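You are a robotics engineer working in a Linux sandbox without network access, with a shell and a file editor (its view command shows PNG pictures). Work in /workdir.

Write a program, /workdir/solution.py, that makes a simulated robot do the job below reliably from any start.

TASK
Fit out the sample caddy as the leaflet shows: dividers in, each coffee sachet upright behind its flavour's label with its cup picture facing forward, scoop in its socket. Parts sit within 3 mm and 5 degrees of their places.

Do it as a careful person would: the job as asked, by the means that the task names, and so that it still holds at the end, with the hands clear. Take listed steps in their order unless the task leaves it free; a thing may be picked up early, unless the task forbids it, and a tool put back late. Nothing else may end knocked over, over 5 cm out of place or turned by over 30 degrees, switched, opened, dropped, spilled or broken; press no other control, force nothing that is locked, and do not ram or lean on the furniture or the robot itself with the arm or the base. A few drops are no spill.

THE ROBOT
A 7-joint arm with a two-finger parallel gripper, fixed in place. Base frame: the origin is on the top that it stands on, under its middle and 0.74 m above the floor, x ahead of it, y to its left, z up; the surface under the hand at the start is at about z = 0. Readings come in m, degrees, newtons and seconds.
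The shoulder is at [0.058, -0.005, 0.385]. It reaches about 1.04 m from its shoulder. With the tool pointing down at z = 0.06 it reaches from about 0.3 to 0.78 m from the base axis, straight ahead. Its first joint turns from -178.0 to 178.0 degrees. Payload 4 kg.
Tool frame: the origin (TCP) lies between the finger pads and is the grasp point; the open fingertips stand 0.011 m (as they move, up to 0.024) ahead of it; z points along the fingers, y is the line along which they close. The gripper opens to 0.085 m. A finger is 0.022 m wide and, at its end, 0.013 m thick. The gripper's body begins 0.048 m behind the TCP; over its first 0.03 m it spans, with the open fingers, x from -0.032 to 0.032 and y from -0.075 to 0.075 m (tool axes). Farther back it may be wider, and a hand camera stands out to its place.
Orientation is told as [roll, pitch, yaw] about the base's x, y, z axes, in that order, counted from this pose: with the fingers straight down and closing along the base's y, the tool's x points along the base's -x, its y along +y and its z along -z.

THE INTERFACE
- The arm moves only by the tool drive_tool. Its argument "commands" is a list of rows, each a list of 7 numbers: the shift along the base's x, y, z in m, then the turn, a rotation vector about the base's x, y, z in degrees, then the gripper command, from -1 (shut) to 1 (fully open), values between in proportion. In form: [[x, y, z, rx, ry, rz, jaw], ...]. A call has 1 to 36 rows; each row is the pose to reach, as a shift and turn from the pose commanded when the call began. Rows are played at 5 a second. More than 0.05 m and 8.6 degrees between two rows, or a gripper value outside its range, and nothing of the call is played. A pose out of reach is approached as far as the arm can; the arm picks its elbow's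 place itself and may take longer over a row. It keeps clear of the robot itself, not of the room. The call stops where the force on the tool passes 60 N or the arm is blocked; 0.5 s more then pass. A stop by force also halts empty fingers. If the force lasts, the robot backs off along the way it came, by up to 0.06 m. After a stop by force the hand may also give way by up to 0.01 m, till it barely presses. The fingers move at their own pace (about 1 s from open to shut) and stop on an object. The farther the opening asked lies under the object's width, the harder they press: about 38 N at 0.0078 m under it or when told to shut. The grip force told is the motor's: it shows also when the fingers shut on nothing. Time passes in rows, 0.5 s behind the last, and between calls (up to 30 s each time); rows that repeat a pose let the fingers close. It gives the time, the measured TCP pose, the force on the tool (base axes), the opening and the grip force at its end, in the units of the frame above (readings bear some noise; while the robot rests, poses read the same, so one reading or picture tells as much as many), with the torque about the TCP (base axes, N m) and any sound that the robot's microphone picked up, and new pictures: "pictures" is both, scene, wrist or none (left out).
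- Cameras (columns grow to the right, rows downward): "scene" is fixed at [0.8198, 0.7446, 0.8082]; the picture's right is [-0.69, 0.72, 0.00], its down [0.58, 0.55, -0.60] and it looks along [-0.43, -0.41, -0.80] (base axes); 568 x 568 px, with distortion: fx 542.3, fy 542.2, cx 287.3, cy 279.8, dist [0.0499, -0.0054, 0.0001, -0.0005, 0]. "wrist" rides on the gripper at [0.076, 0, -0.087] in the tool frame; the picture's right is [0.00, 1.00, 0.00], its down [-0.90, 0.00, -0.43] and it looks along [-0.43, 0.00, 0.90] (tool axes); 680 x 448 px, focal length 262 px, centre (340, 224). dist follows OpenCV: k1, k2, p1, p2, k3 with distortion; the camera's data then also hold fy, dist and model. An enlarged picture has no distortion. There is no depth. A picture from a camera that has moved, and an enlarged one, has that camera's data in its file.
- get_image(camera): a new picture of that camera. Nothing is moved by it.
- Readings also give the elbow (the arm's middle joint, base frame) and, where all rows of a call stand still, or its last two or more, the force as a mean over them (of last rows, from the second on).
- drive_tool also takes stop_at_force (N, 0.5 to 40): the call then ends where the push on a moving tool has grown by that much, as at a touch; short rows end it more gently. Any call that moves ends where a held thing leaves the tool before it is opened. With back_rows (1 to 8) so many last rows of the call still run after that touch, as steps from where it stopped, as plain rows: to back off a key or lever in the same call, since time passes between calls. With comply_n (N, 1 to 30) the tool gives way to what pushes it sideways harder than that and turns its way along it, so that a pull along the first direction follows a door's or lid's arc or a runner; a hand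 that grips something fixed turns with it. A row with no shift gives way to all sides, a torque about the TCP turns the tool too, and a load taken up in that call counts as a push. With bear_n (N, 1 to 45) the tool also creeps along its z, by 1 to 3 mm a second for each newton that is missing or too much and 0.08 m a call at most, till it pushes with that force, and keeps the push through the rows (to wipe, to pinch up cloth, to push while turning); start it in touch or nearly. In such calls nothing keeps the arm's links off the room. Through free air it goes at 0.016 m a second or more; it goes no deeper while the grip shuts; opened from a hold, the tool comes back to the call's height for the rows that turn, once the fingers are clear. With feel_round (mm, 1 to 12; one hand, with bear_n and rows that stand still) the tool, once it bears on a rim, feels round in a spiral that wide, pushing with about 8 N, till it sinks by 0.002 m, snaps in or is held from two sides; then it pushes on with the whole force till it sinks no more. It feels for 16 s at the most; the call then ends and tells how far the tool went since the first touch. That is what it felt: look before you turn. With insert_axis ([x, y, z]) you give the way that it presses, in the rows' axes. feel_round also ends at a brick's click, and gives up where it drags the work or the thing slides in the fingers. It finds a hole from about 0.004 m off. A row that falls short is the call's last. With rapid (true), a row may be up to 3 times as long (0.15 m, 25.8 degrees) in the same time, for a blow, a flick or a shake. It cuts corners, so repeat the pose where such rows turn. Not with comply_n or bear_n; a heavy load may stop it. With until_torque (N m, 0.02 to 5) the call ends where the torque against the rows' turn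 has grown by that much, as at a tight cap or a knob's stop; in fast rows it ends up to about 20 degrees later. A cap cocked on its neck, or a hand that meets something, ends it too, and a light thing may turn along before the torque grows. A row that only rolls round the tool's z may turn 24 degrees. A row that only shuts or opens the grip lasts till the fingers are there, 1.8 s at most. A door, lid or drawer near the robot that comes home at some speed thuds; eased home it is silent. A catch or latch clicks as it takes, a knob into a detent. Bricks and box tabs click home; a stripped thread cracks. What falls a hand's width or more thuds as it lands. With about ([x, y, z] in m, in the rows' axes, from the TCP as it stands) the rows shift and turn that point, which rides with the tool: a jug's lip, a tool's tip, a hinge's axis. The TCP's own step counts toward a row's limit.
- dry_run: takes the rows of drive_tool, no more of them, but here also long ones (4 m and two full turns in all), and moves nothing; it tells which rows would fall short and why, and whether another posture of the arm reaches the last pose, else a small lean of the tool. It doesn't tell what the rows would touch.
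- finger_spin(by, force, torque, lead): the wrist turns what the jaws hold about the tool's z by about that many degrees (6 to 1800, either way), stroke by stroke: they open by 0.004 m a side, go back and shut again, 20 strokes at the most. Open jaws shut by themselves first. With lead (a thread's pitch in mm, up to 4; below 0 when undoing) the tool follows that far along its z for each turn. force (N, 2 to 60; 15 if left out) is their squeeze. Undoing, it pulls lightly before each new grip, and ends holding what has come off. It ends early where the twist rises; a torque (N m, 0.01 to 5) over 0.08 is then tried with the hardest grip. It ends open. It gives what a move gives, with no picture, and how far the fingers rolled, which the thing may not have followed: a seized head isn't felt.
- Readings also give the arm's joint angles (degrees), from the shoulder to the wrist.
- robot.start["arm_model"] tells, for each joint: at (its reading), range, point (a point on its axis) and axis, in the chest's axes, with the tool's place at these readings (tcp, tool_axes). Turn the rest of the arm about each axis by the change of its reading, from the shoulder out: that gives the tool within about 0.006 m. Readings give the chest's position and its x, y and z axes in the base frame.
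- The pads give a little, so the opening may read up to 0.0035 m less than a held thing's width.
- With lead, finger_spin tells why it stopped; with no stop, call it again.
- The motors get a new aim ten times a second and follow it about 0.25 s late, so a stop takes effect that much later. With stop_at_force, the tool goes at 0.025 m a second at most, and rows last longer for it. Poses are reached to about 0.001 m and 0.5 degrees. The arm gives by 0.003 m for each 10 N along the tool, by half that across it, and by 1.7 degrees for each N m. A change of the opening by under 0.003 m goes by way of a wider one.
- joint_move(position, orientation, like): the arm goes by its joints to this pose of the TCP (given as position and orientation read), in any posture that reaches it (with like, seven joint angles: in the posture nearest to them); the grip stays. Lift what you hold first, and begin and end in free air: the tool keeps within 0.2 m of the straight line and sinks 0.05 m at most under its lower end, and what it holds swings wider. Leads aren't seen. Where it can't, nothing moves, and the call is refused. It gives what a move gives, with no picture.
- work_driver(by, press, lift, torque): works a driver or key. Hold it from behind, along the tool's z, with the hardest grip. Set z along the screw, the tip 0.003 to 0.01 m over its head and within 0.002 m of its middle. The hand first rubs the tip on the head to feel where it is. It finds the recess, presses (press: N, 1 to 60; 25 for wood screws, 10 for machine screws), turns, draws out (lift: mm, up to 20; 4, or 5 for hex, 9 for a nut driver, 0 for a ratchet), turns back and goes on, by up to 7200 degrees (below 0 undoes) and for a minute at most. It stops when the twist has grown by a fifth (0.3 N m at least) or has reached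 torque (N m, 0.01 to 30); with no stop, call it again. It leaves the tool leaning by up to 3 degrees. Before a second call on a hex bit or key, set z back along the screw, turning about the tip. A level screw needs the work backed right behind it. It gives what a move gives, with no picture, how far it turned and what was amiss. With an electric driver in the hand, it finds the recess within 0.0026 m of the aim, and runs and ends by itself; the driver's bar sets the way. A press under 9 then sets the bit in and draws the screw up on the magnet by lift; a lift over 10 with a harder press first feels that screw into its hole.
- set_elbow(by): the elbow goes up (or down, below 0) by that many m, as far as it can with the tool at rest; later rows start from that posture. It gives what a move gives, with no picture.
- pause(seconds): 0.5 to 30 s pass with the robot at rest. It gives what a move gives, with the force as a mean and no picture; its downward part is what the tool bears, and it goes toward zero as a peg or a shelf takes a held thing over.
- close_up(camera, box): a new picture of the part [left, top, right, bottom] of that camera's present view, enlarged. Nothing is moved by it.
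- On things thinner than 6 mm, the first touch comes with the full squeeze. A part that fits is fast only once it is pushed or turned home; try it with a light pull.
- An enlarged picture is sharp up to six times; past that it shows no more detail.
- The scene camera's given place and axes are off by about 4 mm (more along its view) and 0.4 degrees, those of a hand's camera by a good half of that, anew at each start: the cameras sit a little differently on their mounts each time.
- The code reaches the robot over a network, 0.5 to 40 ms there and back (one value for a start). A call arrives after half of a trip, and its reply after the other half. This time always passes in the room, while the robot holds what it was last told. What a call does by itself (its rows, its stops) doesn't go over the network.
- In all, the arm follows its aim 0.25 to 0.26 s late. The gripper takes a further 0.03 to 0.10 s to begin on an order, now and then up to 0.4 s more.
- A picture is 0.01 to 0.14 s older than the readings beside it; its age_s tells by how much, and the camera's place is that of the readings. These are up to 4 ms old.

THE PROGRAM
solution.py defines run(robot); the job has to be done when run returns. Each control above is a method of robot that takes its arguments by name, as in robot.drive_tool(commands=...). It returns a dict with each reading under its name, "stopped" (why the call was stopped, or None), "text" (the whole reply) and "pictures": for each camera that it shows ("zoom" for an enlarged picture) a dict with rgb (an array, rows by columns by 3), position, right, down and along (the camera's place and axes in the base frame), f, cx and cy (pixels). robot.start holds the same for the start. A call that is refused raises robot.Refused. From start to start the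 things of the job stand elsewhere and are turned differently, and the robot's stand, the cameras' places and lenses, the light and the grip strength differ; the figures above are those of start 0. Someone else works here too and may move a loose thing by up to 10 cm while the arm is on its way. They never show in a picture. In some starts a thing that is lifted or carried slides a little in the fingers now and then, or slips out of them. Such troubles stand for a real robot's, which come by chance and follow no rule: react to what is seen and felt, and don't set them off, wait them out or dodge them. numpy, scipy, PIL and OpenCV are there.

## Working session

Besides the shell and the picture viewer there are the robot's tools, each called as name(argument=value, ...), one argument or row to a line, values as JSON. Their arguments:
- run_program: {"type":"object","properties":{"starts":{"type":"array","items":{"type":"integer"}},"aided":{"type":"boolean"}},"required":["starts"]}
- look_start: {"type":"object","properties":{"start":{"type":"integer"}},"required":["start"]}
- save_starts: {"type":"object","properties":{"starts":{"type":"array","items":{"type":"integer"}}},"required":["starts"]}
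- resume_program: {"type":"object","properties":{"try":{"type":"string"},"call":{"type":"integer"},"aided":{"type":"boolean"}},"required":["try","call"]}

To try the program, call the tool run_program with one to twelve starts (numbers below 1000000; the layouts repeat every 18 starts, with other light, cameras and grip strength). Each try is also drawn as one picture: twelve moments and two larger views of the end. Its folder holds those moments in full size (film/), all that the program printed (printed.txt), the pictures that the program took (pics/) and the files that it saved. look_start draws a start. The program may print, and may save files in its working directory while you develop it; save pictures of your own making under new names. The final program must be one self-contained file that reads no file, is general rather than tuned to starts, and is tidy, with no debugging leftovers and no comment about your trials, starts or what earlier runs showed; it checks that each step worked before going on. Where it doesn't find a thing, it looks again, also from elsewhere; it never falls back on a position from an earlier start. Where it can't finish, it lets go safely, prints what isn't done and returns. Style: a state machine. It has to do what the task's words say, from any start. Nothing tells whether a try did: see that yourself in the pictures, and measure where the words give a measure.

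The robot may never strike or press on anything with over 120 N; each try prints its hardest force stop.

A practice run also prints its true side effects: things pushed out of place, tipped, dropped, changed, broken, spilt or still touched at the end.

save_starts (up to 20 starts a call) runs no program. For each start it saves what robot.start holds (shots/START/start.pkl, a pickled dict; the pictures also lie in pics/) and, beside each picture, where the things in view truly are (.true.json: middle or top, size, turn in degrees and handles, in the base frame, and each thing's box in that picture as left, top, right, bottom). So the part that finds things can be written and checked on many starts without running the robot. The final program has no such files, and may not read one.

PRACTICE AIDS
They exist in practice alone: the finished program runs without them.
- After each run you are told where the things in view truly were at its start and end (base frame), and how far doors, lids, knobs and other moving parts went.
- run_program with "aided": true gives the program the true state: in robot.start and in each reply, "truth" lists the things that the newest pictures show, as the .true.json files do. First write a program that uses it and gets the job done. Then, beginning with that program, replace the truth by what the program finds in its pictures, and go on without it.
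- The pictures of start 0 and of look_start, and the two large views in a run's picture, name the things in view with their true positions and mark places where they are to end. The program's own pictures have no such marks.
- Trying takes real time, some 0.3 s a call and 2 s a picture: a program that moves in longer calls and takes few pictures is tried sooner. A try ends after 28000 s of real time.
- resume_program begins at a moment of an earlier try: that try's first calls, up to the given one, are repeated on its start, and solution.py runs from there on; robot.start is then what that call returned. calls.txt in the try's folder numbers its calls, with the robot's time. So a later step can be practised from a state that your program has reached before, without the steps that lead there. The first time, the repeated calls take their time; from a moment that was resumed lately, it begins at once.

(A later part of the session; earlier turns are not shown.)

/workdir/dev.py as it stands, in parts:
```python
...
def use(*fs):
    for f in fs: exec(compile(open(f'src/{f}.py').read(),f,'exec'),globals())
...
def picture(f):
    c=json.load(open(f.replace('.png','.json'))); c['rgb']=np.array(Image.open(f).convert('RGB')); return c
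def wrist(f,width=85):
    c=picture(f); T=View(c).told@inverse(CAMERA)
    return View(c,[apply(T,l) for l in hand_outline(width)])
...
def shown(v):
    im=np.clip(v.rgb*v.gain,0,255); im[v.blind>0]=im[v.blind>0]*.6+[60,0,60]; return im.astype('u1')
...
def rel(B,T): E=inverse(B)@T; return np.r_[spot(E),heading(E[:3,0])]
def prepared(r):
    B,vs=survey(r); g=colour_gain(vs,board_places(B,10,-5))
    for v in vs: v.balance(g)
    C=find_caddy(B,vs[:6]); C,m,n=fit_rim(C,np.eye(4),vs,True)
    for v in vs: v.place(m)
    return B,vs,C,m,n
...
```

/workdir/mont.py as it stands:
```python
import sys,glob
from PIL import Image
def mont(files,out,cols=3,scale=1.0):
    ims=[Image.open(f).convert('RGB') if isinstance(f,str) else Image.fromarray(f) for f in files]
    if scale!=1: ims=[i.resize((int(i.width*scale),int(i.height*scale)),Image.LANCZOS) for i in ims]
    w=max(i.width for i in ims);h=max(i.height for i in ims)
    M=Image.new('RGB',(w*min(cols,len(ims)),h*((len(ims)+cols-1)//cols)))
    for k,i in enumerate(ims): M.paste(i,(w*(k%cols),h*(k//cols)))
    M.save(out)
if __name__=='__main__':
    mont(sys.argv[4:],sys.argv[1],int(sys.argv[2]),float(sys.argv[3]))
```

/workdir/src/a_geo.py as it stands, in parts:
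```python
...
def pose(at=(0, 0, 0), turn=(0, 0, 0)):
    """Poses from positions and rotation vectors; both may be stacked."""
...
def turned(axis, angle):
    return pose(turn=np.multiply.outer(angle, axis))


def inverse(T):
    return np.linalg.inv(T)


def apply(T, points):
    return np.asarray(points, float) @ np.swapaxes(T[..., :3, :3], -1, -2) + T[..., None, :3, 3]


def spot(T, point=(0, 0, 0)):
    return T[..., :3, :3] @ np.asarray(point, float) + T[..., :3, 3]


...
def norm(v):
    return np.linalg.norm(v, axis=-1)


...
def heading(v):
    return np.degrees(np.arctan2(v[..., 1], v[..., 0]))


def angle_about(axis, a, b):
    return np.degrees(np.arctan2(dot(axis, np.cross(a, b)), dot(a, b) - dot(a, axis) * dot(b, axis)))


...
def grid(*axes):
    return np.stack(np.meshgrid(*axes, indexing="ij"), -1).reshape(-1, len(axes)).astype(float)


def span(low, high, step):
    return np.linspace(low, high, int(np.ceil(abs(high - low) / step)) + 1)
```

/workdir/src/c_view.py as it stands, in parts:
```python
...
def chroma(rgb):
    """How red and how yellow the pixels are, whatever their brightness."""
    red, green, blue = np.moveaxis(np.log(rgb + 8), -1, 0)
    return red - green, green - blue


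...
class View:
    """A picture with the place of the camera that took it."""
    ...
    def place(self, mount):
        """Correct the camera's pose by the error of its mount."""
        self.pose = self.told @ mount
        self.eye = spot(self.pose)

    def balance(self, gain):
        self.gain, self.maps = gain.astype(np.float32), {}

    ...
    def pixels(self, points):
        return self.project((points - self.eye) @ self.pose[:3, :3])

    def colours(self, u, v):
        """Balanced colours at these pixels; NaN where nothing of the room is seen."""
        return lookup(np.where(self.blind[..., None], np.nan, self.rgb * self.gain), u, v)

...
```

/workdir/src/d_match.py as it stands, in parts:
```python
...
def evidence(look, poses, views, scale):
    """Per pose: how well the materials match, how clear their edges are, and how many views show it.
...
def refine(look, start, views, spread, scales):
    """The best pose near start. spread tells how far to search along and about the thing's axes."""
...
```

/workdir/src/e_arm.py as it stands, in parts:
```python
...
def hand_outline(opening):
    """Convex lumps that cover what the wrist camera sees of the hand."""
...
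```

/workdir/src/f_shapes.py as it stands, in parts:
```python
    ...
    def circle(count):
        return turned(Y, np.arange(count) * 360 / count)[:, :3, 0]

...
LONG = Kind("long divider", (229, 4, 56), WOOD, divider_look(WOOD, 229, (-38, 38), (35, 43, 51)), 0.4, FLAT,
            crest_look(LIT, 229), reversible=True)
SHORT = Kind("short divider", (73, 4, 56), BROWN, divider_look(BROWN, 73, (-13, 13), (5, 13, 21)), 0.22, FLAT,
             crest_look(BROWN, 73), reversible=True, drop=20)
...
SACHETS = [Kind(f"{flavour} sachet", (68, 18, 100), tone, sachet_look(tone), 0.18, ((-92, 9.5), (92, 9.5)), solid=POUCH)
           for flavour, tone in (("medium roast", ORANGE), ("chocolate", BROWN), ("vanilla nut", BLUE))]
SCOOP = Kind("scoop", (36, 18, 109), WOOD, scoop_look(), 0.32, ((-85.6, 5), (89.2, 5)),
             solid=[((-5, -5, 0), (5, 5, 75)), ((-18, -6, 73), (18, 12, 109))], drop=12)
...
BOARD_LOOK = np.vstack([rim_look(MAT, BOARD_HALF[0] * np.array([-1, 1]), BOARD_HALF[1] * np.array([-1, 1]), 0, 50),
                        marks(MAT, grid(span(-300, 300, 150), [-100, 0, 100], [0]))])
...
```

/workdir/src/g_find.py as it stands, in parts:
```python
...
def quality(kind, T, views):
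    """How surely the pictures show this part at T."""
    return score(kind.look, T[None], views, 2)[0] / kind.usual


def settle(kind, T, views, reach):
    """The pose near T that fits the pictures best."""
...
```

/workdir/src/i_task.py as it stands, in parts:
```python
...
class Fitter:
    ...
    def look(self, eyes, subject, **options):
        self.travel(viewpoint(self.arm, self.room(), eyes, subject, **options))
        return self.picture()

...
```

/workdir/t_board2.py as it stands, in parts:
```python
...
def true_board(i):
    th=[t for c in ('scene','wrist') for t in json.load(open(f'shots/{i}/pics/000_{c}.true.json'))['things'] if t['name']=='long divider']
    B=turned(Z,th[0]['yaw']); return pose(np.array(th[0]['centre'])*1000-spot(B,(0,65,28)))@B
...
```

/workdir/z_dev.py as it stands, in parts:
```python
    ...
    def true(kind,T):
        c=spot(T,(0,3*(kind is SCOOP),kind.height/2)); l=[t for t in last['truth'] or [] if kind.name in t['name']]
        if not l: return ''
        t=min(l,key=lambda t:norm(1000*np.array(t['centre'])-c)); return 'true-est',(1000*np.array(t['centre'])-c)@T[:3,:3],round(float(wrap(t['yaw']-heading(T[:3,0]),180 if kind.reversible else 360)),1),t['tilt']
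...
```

```bash
cd /workdir; ls runs/014_start2 | head -20; ls runs/014_start2/film | head -30 | tr '\n' ' '; grep -n -v -e '^      low' -e '^GRASP>CARRY' -e '^CARRY>INSERT' -e '^INSERT>RELEASE' -e '^RELEASE' runs/014_start2/log.txt | cut -c1-190 | tail -62
```

```text
calls.txt
dev.pkl
film
film.png
log.txt
pics
printed.txt
solution.py
00_0s.png 01_35s.png 02_82s.png 03_106s.png 04_134s.png 05_167s.png 06_221s.png 07_275s.png 08_345s.png 09_428s.png 10_536s.png 11_645s.png 112:AIM>GRASP #205 t333 cpu1 [-205.2    0.6    0.     0.3    0. ] moved [-0.1 -0.1 -0.6] true-est [0.6 0.8 0. ] -0.2 0 lean 6 cost 5
120:CHECK>CHOOSE #222 t358 cpu0 true-est [ 0.3 -0.4  0. ] -0.1 0
121:CHOOSE>AIM #222 t358 cpu0 medium roast sachet front row
122:AIM>GRASP #224 t360 cpu1 [214.5 -54.5   0.    0.1   0. ] moved [-0.6 -0.4 -0.2] true-est [0.9 1.1 0. ] -0.1 0 lean 15 cost 10
130:CHECK>CHOOSE #241 t385 cpu0 true-est [ 3.3 -1.3  0. ] -0.1 0
131:CHOOSE>AIM #241 t385 cpu0 chocolate sachet front row
132:AIM>SURVEY #243 t388 cpu0 [213.6   1.2  -0.  179.    0. ] moved [ 1.2  0.1 -1.5] true-est [-1.8 -0.5  0. ] 1.0 0 lean 9 cost 17
133:SURVEY>TAKE_STOCK #259 t406 cpu1
134:TAKE_STOCK>CHOOSE #259 t406 cpu7 
135:     chocolate sachet [ 215.2    1.3    0.  -179.1    0. ] 1.13 
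136:     vanilla nut sachet [ 214.8 -109.     0.     1.     0. ] 0.83 
137:     scoop [309.6 -48.5   0.    1.5   0. ] 0.77
138:CHOOSE>AIM #259 t406 cpu0 chocolate sachet front row
139:AIM>SURVEY #261 t416 cpu0 [213.8   1.    0.  179.3   0. ] moved [ 1.4  0.3 -1.7] true-est [-1.6 -0.6 -0. ] 0.7 0 lean 9 cost 28
140:SURVEY>TAKE_STOCK #277 t432 cpu1
141:TAKE_STOCK>CHOOSE #277 t432 cpu9 
142:     vanilla nut sachet [ 215.3 -108.9    0.     0.     0. ] 0.98 
143:     chocolate sachet [ 214.7    1.4    0.  -180.     0. ] 0.64 
144:     scoop [299.1 -51.8   0.    6.8   0. ] 0.49
145:CHOOSE>AIM #277 t432 cpu0 chocolate sachet front row
146:AIM>SURVEY #279 t443 cpu0 [ 214.     1.3    0.  -180.     0. ] moved [ 0.8  0.1 -0. ] true-est [-1.4 -0.4  0. ] 0.0 0 lean 9 cost 16
147:SURVEY>TAKE_STOCK #295 t466 cpu1
148:TAKE_STOCK>CHOOSE #295 t466 cpu9 
149:     chocolate sachet [214.5   1.4   0.  179.4   0. ] 1.22 
150:     vanilla nut sachet [ 215.2 -109.     0.     1.4    0. ] 1.03 
151:     scoop [309.5 -48.6   0.   -0.3   0. ] 0.90
152:CHOOSE>AIM #295 t466 cpu0 chocolate sachet front row
153:AIM>SURVEY #297 t478 cpu0 [ 214.9    1.3    0.  -179.9    0. ] moved [-0.4  0.1  0.6] true-est [-0.5 -0.3  0. ] -0.0 0 lean 9 cost 31
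154:SURVEY>TAKE_STOCK #313 t496 cpu1
155:TAKE_STOCK>CHOOSE #313 t496 cpu9 
156:     chocolate sachet [ 214.5    1.3    0.  -179.8    0. ] 1.22 
157:     vanilla nut sachet [ 215.1 -108.6    0.     0.5    0. ] 0.85 
158:     scoop [310.  -48.6   0.    0.1   0. ] 0.89
159:CHOOSE>AIM #313 t496 cpu0 chocolate sachet front row
160:AIM>SURVEY #315 t507 cpu0 [ 214.     1.3    0.  -179.6    0. ] moved [ 0.5 -0.1  0.1] true-est [-1.4 -0.3  0. ] -0.4 0 lean 9 cost 33
161:SURVEY>TAKE_STOCK #331 t524 cpu1
162:TAKE_STOCK>CHOOSE #331 t524 cpu8 
163:     vanilla nut sachet [ 215.1 -108.7    0.     0.3    0. ] 1.01 
164:     chocolate sachet [ 214.8    1.3    0.  -179.5    0. ] 0.70 
165:     scoop [310.7 -48.    0.   -1.8   0. ] 0.67
166:CHOOSE>AIM #331 t524 cpu0 chocolate sachet front row
167:AIM>SURVEY #333 t534 cpu0 [213.4   1.1   0.  178.8   0. ] moved [ 1.4  0.2 -1.7] true-est [-2.  -0.6  0. ] 1.2 0 lean 9 cost 17
168:SURVEY>TAKE_STOCK #349 t557 cpu1
169:TAKE_STOCK>CHOOSE #349 t557 cpu9 
170:     chocolate sachet [214.6   1.8  -0.  179.6   0. ] 1.06 
171:     vanilla nut sachet [ 215.3 -108.9    0.     1.3    0. ] 1.02 
172:     scoop [309.8 -48.6   0.   -0.4   0. ] 0.88
173:CHOOSE>AIM #349 t557 cpu0 chocolate sachet front row
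174:AIM>SURVEY #351 t569 cpu0 [214.1   1.    0.  179.8   0. ] moved [0.6 0.8 0.2] true-est [-1.4 -0.6  0. ] 0.2 0 lean 9 cost 30
175:SURVEY>TAKE_STOCK #367 t587 cpu1
176:TAKE_STOCK>CHOOSE #367 t587 cpu8 
177:     chocolate sachet [ 214.7    1.3    0.  -179.6    0. ] 1.24 
178:     vanilla nut sachet [ 215.  -108.7    0.     0.8    0. ] 0.77 
179:     scoop [310.  -48.7   0.    0.3   0. ] 0.89
180:CHOOSE>AIM #367 t587 cpu0 vanilla nut sachet front row
181:AIM>GRASP #369 t597 cpu0 [ 215.1 -108.9    0.     0.1    0. ] moved [ 0.  -0.1 -0.7] true-est [0.4 0.5 0. ] -0.0 0 lean 21 cost 12
189:CHECK>CHOOSE #386 t620 cpu0 true-est [ 1.3 -0.4  0. ] -0.1 0
190:CHOOSE>AIM #386 t620 cpu0 scoop socket
191:AIM>GRASP #388 t622 cpu1 [309.8 -48.8   0.   -0.1   0. ] moved [-0.2 -0.1 -0.4] true-est [0.6 0.5 0.5] 0.1 0 lean 30 cost 30
199:CHECK>CHOOSE #405 t644 cpu0 true-est [0.3 1.5 0.5] -0.1 0
200:CHOOSE>LEAVE #405 t644 cpu0
201:LEAVE>DONE #406 t646 cpu0
```

```bash
cd /workdir && ls runs/014_start2/pics | sed -n '1,6p'; head -5 runs/014_start2/calls.txt | cut -c1-200; cat >> dev.py <<'E'
use('h_plan')
KINDS={k.name:k for k in [LONG,SHORT,SCOOP,*SACHETS]}
def load(run):
    d=pickle.load(open(f'runs/{run}/dev.pkl','rb')); fs=sorted(glob.glob(f'runs/{run}/pics/*wrist.png'))[1:]
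    assert len(fs)==len(d['shots']),(len(fs),len(d['shots']))
    for s,f in zip(d['shots'],fs): s['file']=f
    return d
def view_of(d,s):
    v=View(picture(s['file']),[apply(s['tool'],l) for l in hand_outline(s['width'])]); v.place(d['mount']); v.balance(d['gain']); return v
def overlay(v,look,T,size=200,zoom=2):
    P=apply(T,look[:,:3]); u,w,_=v.pixels(P); cx,cy=np.clip(u.mean(),size/2,680-size/2),np.clip(w.mean(),size/2,448-size/2); x0,y0=int(cx-size/2),int(cy-size/2)
    im=cv2.resize(shown(v)[y0:y0+size,x0:x0+size],None,fx=zoom,fy=zoom,interpolation=cv2.INTER_CUBIC)
    for a,b in zip(u,w): cv2.circle(im,(int((a-x0+.5)*zoom),int((b-y0+.5)*zoom)),1,(255,0,0),-1)
    return im
def true_pose(t,kind):
    T=turned(Z,t['yaw']); return pose(1000*np.array(t['centre'])-spot(T,(0,3*(kind is SCOOP),kind.height/2)))@T
E
cat > /tmp/t.py <<'E'
exec(open('/workdir/dev.py').read())
ims=[]
for run in ('014_start2','014_start1','014_start12','014_start14','013_start0'):
    d=load(run); Q=[]
    for s in d['shots']:
        if s['state']=='AIM':
            v=view_of(d,s); k=KINDS[s['part'][0]]; T=settle(k,s['part'][1],[v],2); q=quality(k,T,[v]); Q.append('%s%.2f'%(k.name[:2],q))
            if q<.55 and s['n']<300: ims.append(overlay(v,k.look[::1000],T,160,2)); print(run,s['n'],np.ravel(evidence(k.look,T[None],[v],2)),spot(inverse(T)@v.pose))
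    print(run,*Q)
mont(ims[:8],'/tmp/m.png',4)
print(d['shots'][20]['truth'][0])
E
python3 /tmp/t.py
```

```text
000_scene.json
000_scene.png
000_wrist.json
000_wrist.png
003_wrist.json
003_wrist.png
1 5.7 s drive_tool
2 5.7 s get_image
3 7.9 s drive_tool
4 7.9 s get_image
5 10.2 s drive_tool
014_start2 243 [0.32 0.59 0.71] [ -4.62  44.59 247.16]
014_start2 261 [0.31 0.58 0.71] [ -5.1   42.87 247.06]
014_start2 279 [0.32 0.6  0.71] [  1.38  43.62 246.46]
014_start2 297 [0.27 0.6  0.71] [  1.29  42.84 247.48]
014_start2 lo0.96 lo0.99 sh1.90 sh2.06 me0.74 ch0.82 va2.18 me1.12 ch0.67 va1.29 me0.84 ch0.24 ch0.22 ch0.26 ch0.17 ch0.39 ch0.26 ch0.23 va1.72 sc0.76
014_start1 lo0.93 lo1.02 sh1.78 sh1.71 me2.11 ch0.88 va0.84 me2.00 ch0.56 va2.48 me1.03 ch0.87 va0.91 sc0.86
014_start12 282 [0.34 0.86 0.71] [ -2.7   45.13 248.98]
014_start12 lo0.97 lo0.95 lo1.08 sh1.88 sh1.95 me2.00 ch0.69 va0.98 me2.18 ch2.65 ch0.40 ch2.70 va2.64 me2.47 ch0.91 va1.57 sc0.87
014_start14 lo0.97 lo0.92 sh1.92 sh1.75 me0.78 ch0.89 va3.02 me0.90 ch1.13 va1.33 me2.64 ch0.80 va2.95 va3.07 sc0.73
013_start0 lo0.95 lo1.00 sh1.84 sh1.74 me2.55 ch2.25 va1.18 me0.89 ch0.94 va1.76 me2.40 ch0.65 va2.70 sc0.87
{'name': 'long divider', 'centre': [0.416, 0.421, 0.042], 'size': [0.229, 0.004, 0.056], 'yaw': 180.0, 'tilt': 0, 'foot_top_z': [0.014, 0.07]}
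```

View /tmp/m.png

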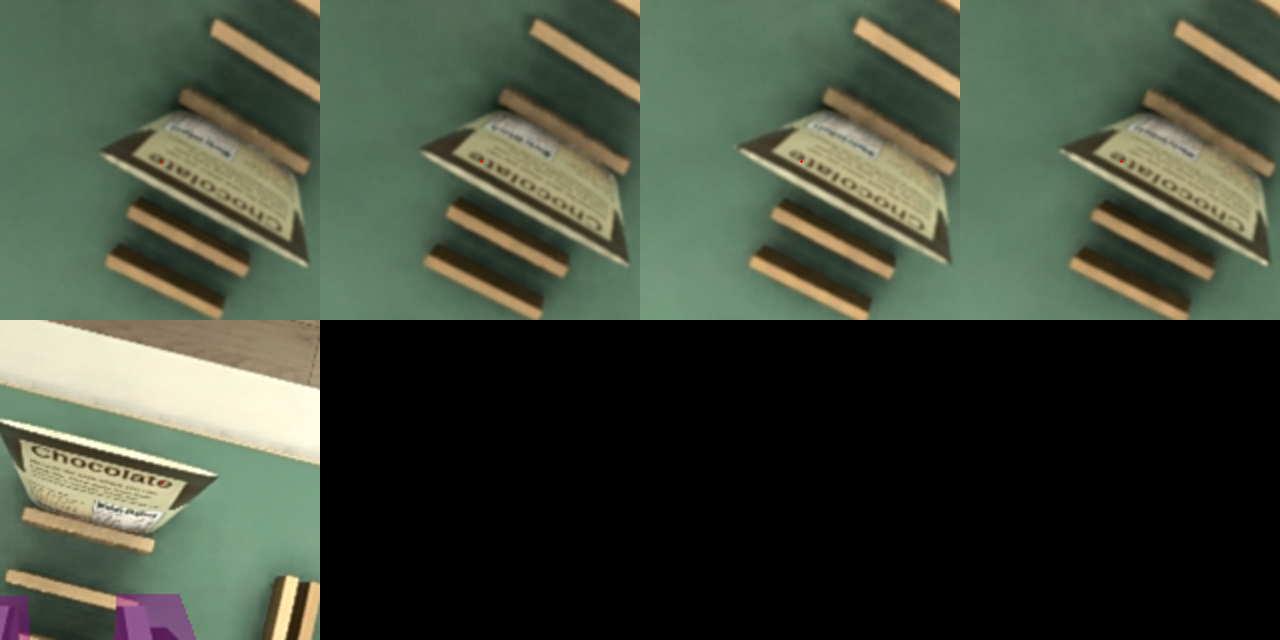

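```bash
cd /workdir && cat > /tmp/t.py <<'E'
exec(open('/workdir/dev.py').read())
from collections import defaultdict
S=defaultdict(list)
for run in ('014_start2','014_start1','014_start12','014_start14','013_start0'):
    d=load(run)
    for s in d['shots']:
        k=KINDS[s['part'][0]] if s['state']=='AIM' else None
        if k in SACHETS and s['n']<300:
            v=view_of(d,s); T=settle(k,s['part'][1],[v],2); side=np.sign(spot(inverse(T)@v.pose)[1])
            for nm,P in (('top',grid(span(-25,25,5),[side*.8],[96])),('edge',grid([-31.5,31.5],[side*.8],[85,88,91])),('mid',grid(span(-20,20,5),[side*5],[63])),('low',grid([-22,22],[side*5.5],[35,42,50]))):
                c=np.nanmedian(v.colours(*v.pixels(apply(T,P))[:2]),axis=0); S[k.name[:3],side,nm].append([*chroma(c),c[0]])
for k in sorted(S): a=np.array(S[k]); print(k[0],int(k[1]),k[2],len(a),a.min(0),a.max(0))
E
python3 /tmp/t.py
```

```text
cho -1 edge 10 [ 0.05  0.26 65.98] [  0.17   0.3  104.9 ]
cho -1 low 10 [  0.02   0.21 142.67] [  0.05   0.28 287.57]
cho -1 mid 10 [ 0.13  0.26 61.5 ] [  0.35   0.43 102.74]
cho -1 top 10 [ 0.05  0.25 61.16] [  0.25   0.37 106.08]
cho 1 edge 8 [-0.02  0.26 59.21] [ 0.08  0.3  81.17]
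cho 1 low 8 [  0.     0.16 147.14] [  0.05   0.25 214.34]
cho 1 mid 8 [  0.01   0.22 145.63] [  0.04   0.29 207.39]
cho 1 top 8 [ 0.04  0.28 66.39] [ 0.15  0.39 96.14]
med -1 edge 7 [  0.37   0.74 161.16] [  0.48   1.   250.39]
med -1 low 7 [  0.     0.23 143.27] [  0.06   0.3  222.73]
med -1 mid 7 [  0.45   0.94 140.22] [  0.54   1.24 210.84]
med -1 top 7 [  0.34   0.56 148.85] [  0.43   0.8  238.52]
med 1 edge 7 [  0.4    0.71 153.86] [  0.45   0.87 195.  ]
med 1 low 7 [  0.     0.16 139.81] [  0.04   0.24 205.78]
med 1 mid 7 [  0.01   0.25 149.22] [  0.04   0.27 205.27]
med 1 top 7 [  0.34   0.57 146.43] [  0.41   0.81 185.11]
van -1 edge 9 [-0.65 -0.24 40.71] [-0.53 -0.15 70.66]
van -1 low 9 [  0.02   0.22 129.22] [  0.1    0.32 287.72]
van -1 mid 9 [-0.6  -0.32 38.79] [-0.35 -0.18 67.52]
van -1 top 9 [-0.55 -0.24 39.63] [-0.32 -0.08 69.86]
van 1 edge 3 [-0.72 -0.27 45.7 ] [-0.58 -0.15 48.01]
van 1 low 3 [ -0.     0.17 180.49] [  0.04   0.2  204.89]
van 1 mid 3 [  0.01   0.23 185.71] [  0.03   0.26 217.28]
van 1 top 3 [-0.59 -0.26 44.74] [-0.46 -0.12 50.55]
```

```bash
cd /workdir && for r in 12 14 1; do echo == $r; grep -n -B1 -A2 -e '!' -e 'SURVEY #' -e PUT_BACK runs/014_start$r/log.txt | cut -c1-170 | tail -n +5; done; grep -c low runs/014_start*/log.txt
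```

```text
== 12
41-      low [14, -4] -> [ 1.2 -1.  25.5 -0.2  0.4] [ 0.1 -0.8  0.2]
42:INSERT>PUT_BACK #70 t128 cpu0
43-      low [25, -3] -> [-0.1  0.3 23.6 -0.2  0.1] [ 0.7  0.2 -0.4]
44:PUT_BACK>SURVEY #75 t135 cpu0
45-SURVEY>TAKE_STOCK #91 t154 cpu1
46-TAKE_STOCK>CHOOSE #91 t154 cpu11 
--
145-GRASP>CARRY #261 t417 cpu0 w 2.2 [ -2.  57.  -5.  70.   5.  53. -48.]
146:CARRY>SURVEY #264 t421 cpu0 w 9.9 [ -3.  50.  -7.  66.   6.  64. -48.]
147-SURVEY>TAKE_STOCK #280 t437 cpu1
148-TAKE_STOCK>CHOOSE #280 t437 cpu12 
--
155-CHOOSE>AIM #280 t437 cpu0 chocolate sachet middle row
156:AIM>SURVEY #282 t452 cpu0 [-206.3 -111.1    0.    -0.     0. ] moved [0.2 0.7 0.2] true-est [ 0.5  0.4 -0. ] -0.1 0 lean 0 cost 1
157-SURVEY>TAKE_STOCK #298 t471 cpu1
158-TAKE_STOCK>CHOOSE #298 t471 cpu12 
== 14
162-      low [14, -4] -> [ 2.  -1.3 42.9 -0.2  0.1] [-0.9 -0.6  1.4]
163:INSERT>PUT_BACK #309 t488 cpu0
164-      low [25, -3] -> [ 0.3 -0.1  3.3 -0.2  0.3] [-0.5  1.1  0.2]
165:PUT_BACK>SURVEY #314 t497 cpu0
166-SURVEY>TAKE_STOCK #331 t516 cpu1
167-TAKE_STOCK>CHOOSE #331 t516 cpu6 
== 1
118-CHECK>CHOOSE #224 t361 cpu0 true-est [-1.2  1.9  0. ] -0.0 0
119:CHOOSE>SURVEY #224 t361 cpu0 medium roast sachet front row
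120-SURVEY>TAKE_STOCK #240 t379 cpu1
121-TAKE_STOCK>CHOOSE #240 t379 cpu11 
runs/014_start1/log.txt:45
runs/014_start12/log.txt:64
runs/014_start14/log.txt:63
runs/014_start2/log.txt:41
```

```bash
cd /workdir && sed -n '18,44p' runs/014_start12/log.txt | cut -c1-150; echo; sed -n '138,165p' runs/014_start14/log.txt | cut -c1-150; echo; sed -n '3,17p;121,128p' runs/014_start1/log.txt | cut -c1-150
```

```text
     scoop [308.3 -51.7   0.   -0.6   0. ] 0.96
CHOOSE>AIM #22 t38 cpu0 long divider back grooves
AIM>GRASP #24 t62 cpu0 [ -0.4 113.6   0.    0.1   0. ] moved [ 0.9 -0.  -0. ] true-est [-0.8  1.   0. ] -0.1 0 lean 33 cost 27
GRASP>CARRY #28 t71 cpu0 w 4.1 [  8.  62.  39. 108. -49.  68.  19.]
CARRY>INSERT #30 t74 cpu0 w 4.1 [ 20.  59.  40.  85. -50.  86.  -9.]
      low [61] -> [ 0.5  0.1 61.   0.   0.2] 
      low [51, 31] -> [-0.3  0.6 47.8 -0.2  0.4] [ 0.7  0.7 -0.5]
      low [51, 31] -> [ 0.9  0.6 45.1  0.   0.4] [ 0.4  0.5 -0.2]
      low [51, 31] -> [ 0.  -0.4 32.5  0.1  0.3] 
      low [14, -4] -> [ 0.7  0.7 25.6  0.   0.5] [ 0.1 -0.9  1.9]
      low [51, 31] -> [-0.1 -0.6 31.8  0.   0.2] 
      low [14, -4] -> [ 0.4 -1.2 26.   0.   0.3] [0.5 0.1 0.3]
      low [51, 31] -> [-0.3  0.3 30.9  0.2  0.2] 
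      low [14, -4] -> [ 2.2  0.6 25.6  0.3  0.5] [ 0.1 -0.8  0.4]
      low [51, 31] -> [ 0.2 -0.9 30.7 -0.2  0.1] 
      low [14, -4] -> [-0.6 -0.3 25.9 -0.2  0.2] [-0.4 -0.3  0.2]
      low [51, 31] -> [ 0.4  0.2 31.  -0.1  0. ] 
      low [14, -4] -> [ 0.4  1.4 25.6 -0.   0.2] [-0.1 -0.7  0.5]
      low [51, 31] -> [-0.2 -0.1 31.6 -0.   0.4] 
      low [14, -4] -> [-0.3 -1.3 25.8  0.4  0.3] [0.  0.1 0.9]
      low [51, 31] -> [ 0.2 -0.1 30.3  0.2  0.3] 
      low [14, -4] -> [ 0.   0.4 25.6  0.2  0.4] [-0.1 -0.6  0.5]
      low [51, 31] -> [-0.  -0.5 30.7 -0.4  0. ] 
      low [14, -4] -> [ 1.2 -1.  25.5 -0.2  0.4] [ 0.1 -0.8  0.2]
INSERT>PUT_BACK #70 t128 cpu0
      low [25, -3] -> [-0.1  0.3 23.6 -0.2  0.1] [ 0.7  0.2 -0.4]
PUT_BACK>SURVEY #75 t135 cpu0

RELEASE>CHECK #258 t416 cpu0
CHECK>CHOOSE #261 t419 cpu0 true-est [0.3 0.4 0. ] 1.0 0
CHOOSE>AIM #261 t419 cpu0 vanilla nut sachet front row
AIM>GRASP #263 t423 cpu1 [ 212.5 -112.6    0.    -0.3    0. ] moved [-0.3  0.1 -0.6] true-est [-0.6 -0.8  0. ] 0.2 0 lean 21 cost 13
GRASP>CARRY #267 t432 cpu0 w 4.2 [  61.   70.   24.   47.  -43.   54. -123.]
CARRY>INSERT #269 t435 cpu0 w 2.8 [  56.   48.   22.   79.  -44.   49. -106.]
      low [72] -> [-0.9 -0.2 71.8 -0.3  0.3] 
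      low [62, 42] -> [-0.4 -1.1 43.1  0.1  0.3] 
      low [14, -4] -> [-1.  -0.9 43.1  0.2  0.2] [-0.6 -0.7  1.3]
      low [62, 42] -> [-0.1 -0.  43.  -0.3  0.2] [-0.1 -0.5  0.3]
      low [62, 42] -> [-0.3 -1.  43.6  0.3  0.4] [-0.1  0.3  1.2]
      low [62, 42] -> [ 0.4  0.3 43.   0.3  0.3] 
      low [14, -4] -> [ 0.2 -0.9 43.   0.2  0.2] [ 0.1 -0.3  0.9]
      low [62, 42] -> [ 1.1 -0.7 43.1 -0.3  0.4] 
      low [14, -4] -> [ 3.  -0.7 42.9 -0.3  0.6] [ 0.3 -0.4  1. ]
      low [62, 42] -> [ 0.9  0.6 43.1 -0.3  0.3] 
      low [14, -4] -> [-0.8  0.8 43.2 -0.3  0.3] [-0.6 -1.1  0.7]
      low [62, 42] -> [ 1.7 -0.6 43.  -0.1  0.5] 
      low [14, -4] -> [ 2.   0.7 43.1  0.   0.2] [ 0.5 -0.4  1.2]
      low [62, 42] -> [-0.4 -0.8 42.7 -0.   0.3] 
      low [14, -4] -> [-1.5 -2.2 42.8  0.   0.2] [0.9 0.8 0.5]
      low [62, 42] -> [ 0.3  0.5 42.5  0.1  0.4] 
      low [14, -4] -> [-1.4  2.1 42.5  0.1  0.3] [ 0.8 -0.5  0.9]
      low [62, 42] -> [ 0.1 -0.5 42.9 -0.4  0.2] 
      low [14, -4] -> [ 2.  -1.3 42.9 -0.2  0.1] [-0.9 -0.6  1.4]
INSERT>PUT_BACK #309 t488 cpu0
      low [25, -3] -> [ 0.3 -0.1  3.3 -0.2  0.3] [-0.5  1.1  0.2]
PUT_BACK>SURVEY #314 t497 cpu0

MEASURE>TAKE_STOCK #23 t42 cpu7 [ -5.  -73.4   0.    0.1   0. ] [-0.1  0.7 -1.6] [ 0.1 -2.1 -0.1]
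TAKE_STOCK>CHOOSE #23 t42 cpu20 
     long divider [-0.5 66.7  0.   0.1  0. ] 1.15 
     long divider [ -0.5 116.5  -0.    0.1   0. ] 0.94 
     vanilla nut sachet [-205.2    1.3    0.     0.     0. ] 1.78 
     chocolate sachet [ 214.8    2.6    0.  -179.6    0. ] 1.45 
     vanilla nut sachet [214.7  57.1   0.    0.2   0. ] 1.13 
     medium roast sachet [-205.2  -53.8    0.  -179.4    0. ] 1.12 
     medium roast sachet [215.3 -52.9   0.    0.2   0. ] 1.05 
     vanilla nut sachet [ 215.4 -107.3    0.     1.5    0. ] 0.89 
     chocolate sachet [-205.5   56.4    0.    -0.1    0. ] 0.67 
     chocolate sachet [-204.7 -108.7    0.    -0.4    0. ] 0.62 
     short divider [-305.2  -68.5    0.   -89.4    0. ] 1.09 
     short divider [-306.3   70.9    0.   -90.     0. ] 0.70 
     scoop [309.6 -47.1   0.    0.2   0. ] 0.98
TAKE_STOCK>CHOOSE #240 t379 cpu11 
     chocolate sachet [ 214.7    2.2    0.  -179.8    0. ] 1.25 
     medium roast sachet [-205.9  110.6    0.     1.1    0. ] 0.71 
     vanilla nut sachet [214.6  57.1   0.    0.    0. ] 0.58 
     scoop [310.  -47.2   0.   -0.8   0. ] 0.95
CHOOSE>AIM #240 t379 cpu0 medium roast sachet front row
AIM>GRASP #242 t392 cpu0 [-205.3  111.     0.     0.3    0. ] moved [ 0.6  0.4 -0.8] true-est [-0.4  0.1  0. ] -0.2 0 lean 0 cost 2
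GRASP>CARRY #246 t399 cpu0 w 2.4 [-13.  53.  18.  82. -19.  48.  -7.]
```

```bash
cd /workdir && cat > /tmp/t.py <<'E'
exec(open('/workdir/dev.py').read())
ims=[]
for run,lo,hi in (('014_start12',29,33),('014_start14',268,272),('014_start14',335,350),('014_start12',96,106)):
    d=load(run)
    for s in d['shots']:
        if lo<=s['n']<=hi and s['state']=='INSERT':
            v=view_of(d,s); k=KINDS[s['part'][0]]; T=s['tool']@inverse(s['hold']); im=np.clip(v.rgb*v.gain,0,255).astype('u1')[100:420,180:500]; ims.append(cv2.resize(im,None,fx=2,fy=2,interpolation=cv2.INTER_CUBIC))
            t=min([t for t in s['truth'] if k.name in t['name']],key=lambda t:norm(1000*np.array(t['centre'])-spot(T))); print(run,s['n'],t,spot(inverse(T),1000*np.array(t['centre'])),heading(T[:3,0]))
mont(ims,'/tmp/m.png',2,.8)
E
python3 /tmp/t.py; sed -n '47,49p' runs/014_start12/log.txt
```

```text
014_start12 32 {'name': 'long divider', 'centre': [0.487, 0.111, 0.103], 'size': [0.229, 0.004, 0.056], 'yaw': 135.0, 'tilt': 0, 'foot_top_z': [0.075, 0.131]} [-1.1   0.02 27.98] 135.05461088042475
014_start14 271 {'name': 'vanilla nut sachet', 'centre': [0.434, 0.511, 0.064], 'size': [0.068, 0.018, 0.1], 'yaw': 90.0, 'tilt': 0, 'foot_top_z': [0.014, 0.114]} [  0.13  26.65 -21.65] 89.69346760468278
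014_start14 341 {'name': 'vanilla nut sachet', 'centre': [0.434, 0.511, 0.064], 'size': [0.068, 0.018, 0.1], 'yaw': 90.0, 'tilt': 0, 'foot_top_z': [0.014, 0.114]} [ -0.1   26.28 -21.4 ] 90.29999999999998
014_start12 101 {'name': 'long divider', 'centre': [0.485, 0.112, 0.102], 'size': [0.229, 0.004, 0.056], 'yaw': 135.0, 'tilt': 0, 'foot_top_z': [0.074, 0.131]} [ 1.56  0.46 27.6 ] 134.95243630010103
     long divider [-1.8 63.2  0.   0.   0. ] 1.03 
     long divider [-11.3 113.4   0.    0.1   0. ] 0.99 
     vanilla nut sachet [-206.7   -1.4    0.    -0.1    0. ] 2.22 
```

View /tmp/m.png

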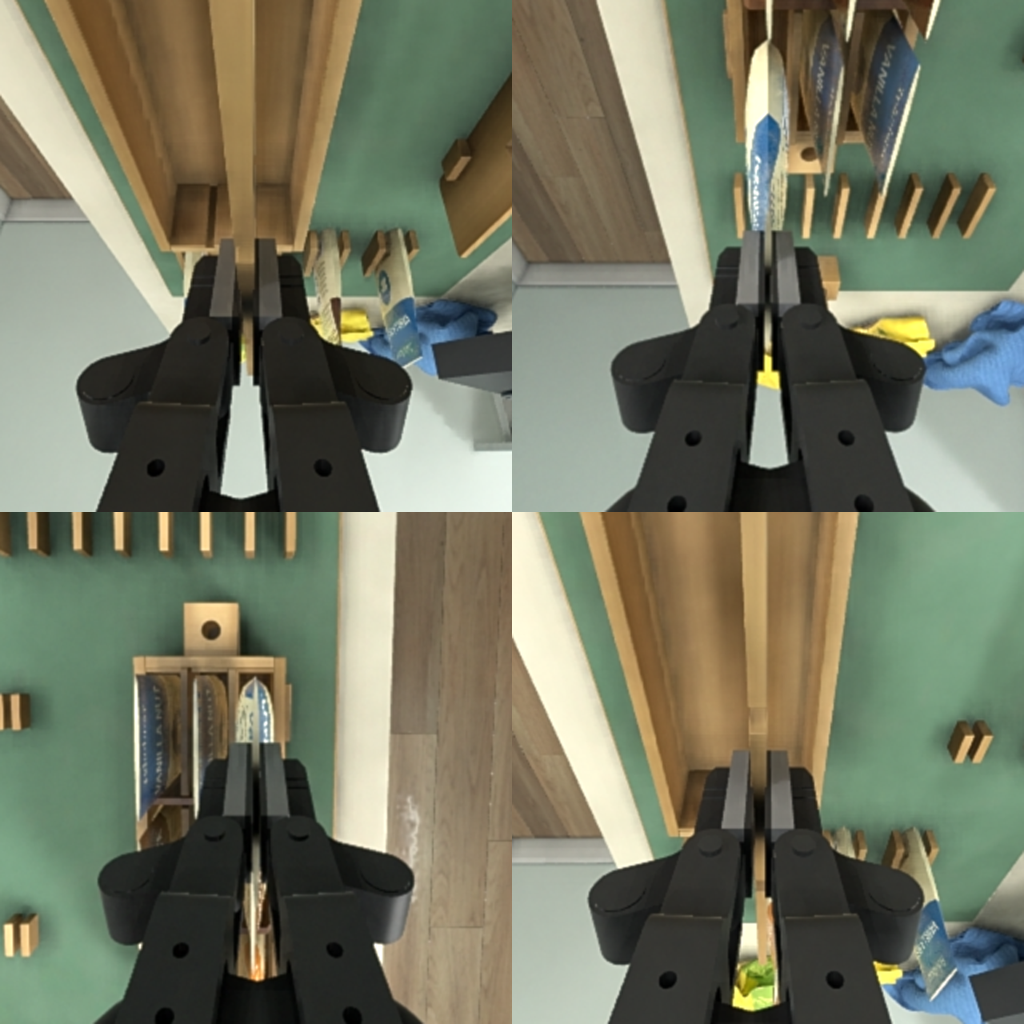

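```bash
cd /workdir && cat > /tmp/t.py <<'E'
exec(open('/workdir/dev.py').read())
for run in ('014_start14','014_start12','014_start2','014_start1','013_start0'):
    d=load(run); print(run)
    for s in d['shots']:
        if s['state']=='INSERT':
            k=KINDS[s['part'][0]]; T=s['tool']@inverse(s['hold']); c=spot(T,(0,3*(k is SCOOP),k.height/2))
            l=[t for t in s['truth'] if k.name in t['name'] and norm(1000*np.array(t['centre'])-c)<20]
            print('  ',s['n'],k.name[:4],'w%.1f'%s['width'],'lean%d'%angle_about(Y,-Z,s['hold'][:3,2]),*[(((1000*np.array(t['centre'])-c)@T[:3,:3]).round(1).tolist(),t['tilt']) for t in l],end=';')
    print()
E
python3 /tmp/t.py; sed -n '168,171p' runs/014_start14/log.txt
```

```text
014_start14
   32 long w4.1 lean6 ([0.3, -0.6, -0.6], 0);   54 long w4.0 lean0 ([-2.1, -0.1, 0.1], 0);   73 shor w3.8 lean21 ([0.5, -0.2, 0.1], 0);   96 shor w4.0 lean20 ([0.3, 0.1, 0.5], 0);   118 medi w2.4 lean0 ([0.5, 0.0, -0.6], 0);   137 choc w2.4 lean0 ([-1.1, 0.7, -0.3], 0);   156 vani w2.4 lean-5 ([-0.3, -0.0, -0.3], 0);   175 medi w3.4 lean11 ([-0.7, 0.2, 0.1], 0);   194 choc w2.3 lean9 ([-0.2, 0.3, -0.5], 0);   213 vani w2.7 lean6 ([-0.7, -0.4, -0.5], 0);   232 medi w2.9 lean-15 ([0.8, -0.3, -0.5], 2);   252 choc w2.9 lean8 ([0.6, -0.5, 0.4], 0);   271 vani w2.8 lean-20 ([2.0, 0.3, -0.8], 4);   341 vani w4.0 lean-20 ([-1.2, 0.3, 0.6], 0);   360 scoo w17.8 lean-29 ([-0.2, 0.2, -5.4], 1);
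014_start12
   32 long w4.1 lean-33 ([-1.1, 0.0, -0.0], 0);   101 long w4.0 lean-15 ([1.6, 0.5, -0.4], 0);   126 long w4.1 lean-17 ([0.1, -0.3, 0.3], 0);   145 shor w4.3 lean0 ([-0.2, 0.1, -0.2], 0);   166 shor w3.9 lean21 ([-1.5, 0.0, -0.5], 0);   188 medi w2.5 lean0 ([0.3, 0.2, 0.2], 0);   207 choc w2.5 lean0 ([0.1, -0.5, -0.0], 0);   226 vani w2.7 lean-6 ([-0.1, -0.5, 0.1], 0);   246 medi w2.4 lean0 ([-0.3, 0.4, -0.1], 0);   308 choc w2.3 lean0 ([-0.2, -0.4, 0.5], 0);   327 vani w2.3 lean0 ([0.2, -0.4, 0.1], 0);   346 medi w3.8 lean15 ([0.8, 0.1, -0.4], 0);   366 choc w3.2 lean-20 ([-0.3, 0.4, -0.1], 0);   385 vani w4.5 lean-30 ([1.2, 0.7, 0.5], 1);   404 scoo w17.7 lean17 ([0.1, 1.1, -0.2], 1);
014_start2
   33 long w3.8 lean0 ([1.0, -0.4, 0.3], 0);   52 long w3.9 lean0 ([1.2, -0.2, 0.1], 0);   75 shor w3.9 lean21 ([-1.3, 0.2, 0.0], 0);   96 shor w4.1 lean21 ([-0.7, -0.1, -0.1], 0);   117 medi w3.3 lean11 ([1.1, -0.0, -0.3], 0);   136 choc w2.4 lean0 ([0.3, -0.6, -0.0], 0);   155 vani w2.5 lean-6 ([1.2, 0.1, 0.8], 0);   175 medi w2.6 lean0 ([-0.5, 0.5, 0.3], 0);   194 choc w2.0 lean8 ([0.5, 0.0, -0.0], 0);   213 vani w2.3 lean6 ([0.1, 0.2, 0.9], 1);   232 medi w3.5 lean-15 ([0.6, -0.4, 0.7], 0);   377 vani w4.2 lean-21 ([0.3, 0.2, 0.2], 1);   396 scoo w17.6 lean-29 ([0.6, 0.8, -0.1], 1);
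014_start1
   33 long w3.9 lean-6 ([-1.0, -0.9, -0.2], 0);   52 long w4.0 lean-9 ([-0.3, -0.5, -0.4], 0);   71 shor w3.9 lean0 ([0.5, -0.1, 0.4], 0);   94 shor w3.8 lean-21 ([1.8, -0.2, 0.5], 0);   116 medi w2.7 lean-9 ([0.0, 0.0, 0.3], 1);   135 choc w2.6 lean0 ([-1.0, -0.3, -0.1], 0);   154 vani w2.3 lean0 ([-0.8, -0.0, -0.1], 0);   177 medi w2.4 lean0 ([0.4, -0.2, -0.1], 0);   196 choc w2.5 lean0 ([-0.9, -0.3, 0.2], 0);   215 vani w2.5 lean0 ([0.2, 0.2, 0.3], 0);   250 medi w2.4 lean0 ([-0.8, 0.0, -0.2], 0);   270 choc w3.3 lean15 ([0.8, -0.1, -0.2], 0);   292 vani w4.8 lean-21 ([-0.7, -0.6, 0.2], 1);   314 scoo w17.5 lean-21 ([0.1, 0.1, 0.0], 0);
013_start0
   32 long w3.8 lean2 ([-0.7, 0.4, 0.5], 1);   51 long w4.0 lean5 ([-1.6, 0.3, -0.1], 0);   71 shor w3.9 lean-21 ([0.1, 0.1, 0.5], 0);   95 shor w3.9 lean-27 ([-0.3, 0.0, 0.3], 0);   117 medi w2.4 lean0 ([0.1, 0.1, -0.5], 0);   136 choc w2.5 lean0 ([1.1, 0.1, 0.2], 0);   155 vani w2.4 lean0 ([0.8, 0.3, -0.3], 0);   174 medi w2.4 lean0 ([1.1, 0.2, -0.0], 1);   193 choc w3.4 lean11 ([0.7, 0.2, -0.2], 1);   212 vani w2.2 lean0 ([0.7, -0.3, 0.5], 0);   232 medi w2.3 lean-6 ([-0.2, 0.5, 0.6], 0);   252 choc w2.4 lean8 ([-0.6, -0.2, 0.3], 1);   271 vani w4.0 lean-15 ([0.3, 0.6, 0.2], 1);   290 scoo w17.8 lean-11 ([0.6, 0.3, -0.5], 1);
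     vanilla nut sachet [ 221.  -112.     0.    -0.5    0. ] 0.74 
     scoop [307.6 -52.7   0.   -0.5   0. ] 0.86
CHOOSE>AIM #331 t516 cpu0 vanilla nut sachet front row
AIM>GRASP #333 t524 cpu1 [ 221.5 -112.     0.    -0.7    0. ] moved [ 0.5  0.  -0.2] true-est [-1.5 -0.4 -0. ] -0.4 0 lean 21 cost 14
```

```bash
cd /workdir && cat > /tmp/t.py <<'E'
exec(open('/workdir/dev.py').read())
ims=[]
for r in ('runs/011_start5','runs/011_start11'):
    B,vs,C,m,n=prepared(r); B=refine(BOARD_LOOK,B,vs,(10,10,0,0,0,1),(12,6,3)); print(rel(np.eye(4),B))
    c=spot(B,(290,-60,0)); best=sorted(vs,key=lambda v:norm((v.eye-c)[:2]))[:2]
    for v in best:
        P=apply(B,grid(span(-140+0.,20,.33),span(200,360,.33),[8])[:,[1,0,2]]); k=len(span(200,360,.33))
        im=np.nan_to_num(v.colours(*v.pixels(P)[:2])).reshape(-1,k,3)[::-1].clip(0,255).astype('u1').copy(); print(spot(inverse(B),v.eye))
        for g in range(0,161,20): cv2.putText(im,str(200+g),(int(g*3.03),480),0,.35,(255,255,255)); cv2.putText(im,str(20-g),(0,int(g*3.03)+4),0,.35,(255,255,255))
        ims.append(im)
mont(ims,'/tmp/m.png',2)
for i in (5,23,41,11,29,47):
    for c in ('scene','wrist'):
        print(i,[t for t in json.load(open(f'shots/{i}/pics/000_{c}.true.json'))['things'] if 'scoop' in t['name']][:1]) if c=='scene' else 0
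E
python3 /tmp/t.py
```

```text
[360.2  360.58   8.   179.93]
[ 269.84 -108.09  334.36]
[268.79  82.1  335.49]
[358.43 440.2    8.    90.09]
[ 236.97 -109.76  333.73]
[268.63  77.73 334.24]
5 [{'name': 'coffee scoop', 'centre': [0.077, 0.429, 0.017], 'size': [0.036, 0.018, 0.109], 'yaw': -174.0, 'tilt': 90, 'foot_top_z': [0.008, 0.026], 'box': [341, 206, 392, 226]}]
23 [{'name': 'coffee scoop', 'centre': [0.077, 0.429, 0.017], 'size': [0.036, 0.018, 0.109], 'yaw': -174.0, 'tilt': 90, 'foot_top_z': [0.008, 0.026], 'box': [389, 225, 427, 247]}]
41 [{'name': 'coffee scoop', 'centre': [0.077, 0.429, 0.017], 'size': [0.036, 0.018, 0.109], 'yaw': -174.0, 'tilt': 90, 'foot_top_z': [0.008, 0.026], 'box': [324, 183, 374, 200]}]
11 [{'name': 'coffee scoop', 'centre': [0.409, 0.725, 0.017], 'size': [0.036, 0.018, 0.109], 'yaw': -78.0, 'tilt': 90, 'foot_top_z': [0.008, 0.026], 'box': [298, 444, 366, 489]}]
29 [{'name': 'coffee scoop', 'centre': [0.409, 0.725, 0.017], 'size': [0.036, 0.018, 0.109], 'yaw': -78.0, 'tilt': 90, 'foot_top_z': [0.008, 0.026], 'box': [377, 424, 422, 475]}]
47 [{'name': 'coffee scoop', 'centre': [0.409, 0.725, 0.017], 'size': [0.036, 0.018, 0.109], 'yaw': -78.0, 'tilt': 90, 'foot_top_z': [0.008, 0.026], 'box': [341, 426, 402, 470]}]
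```

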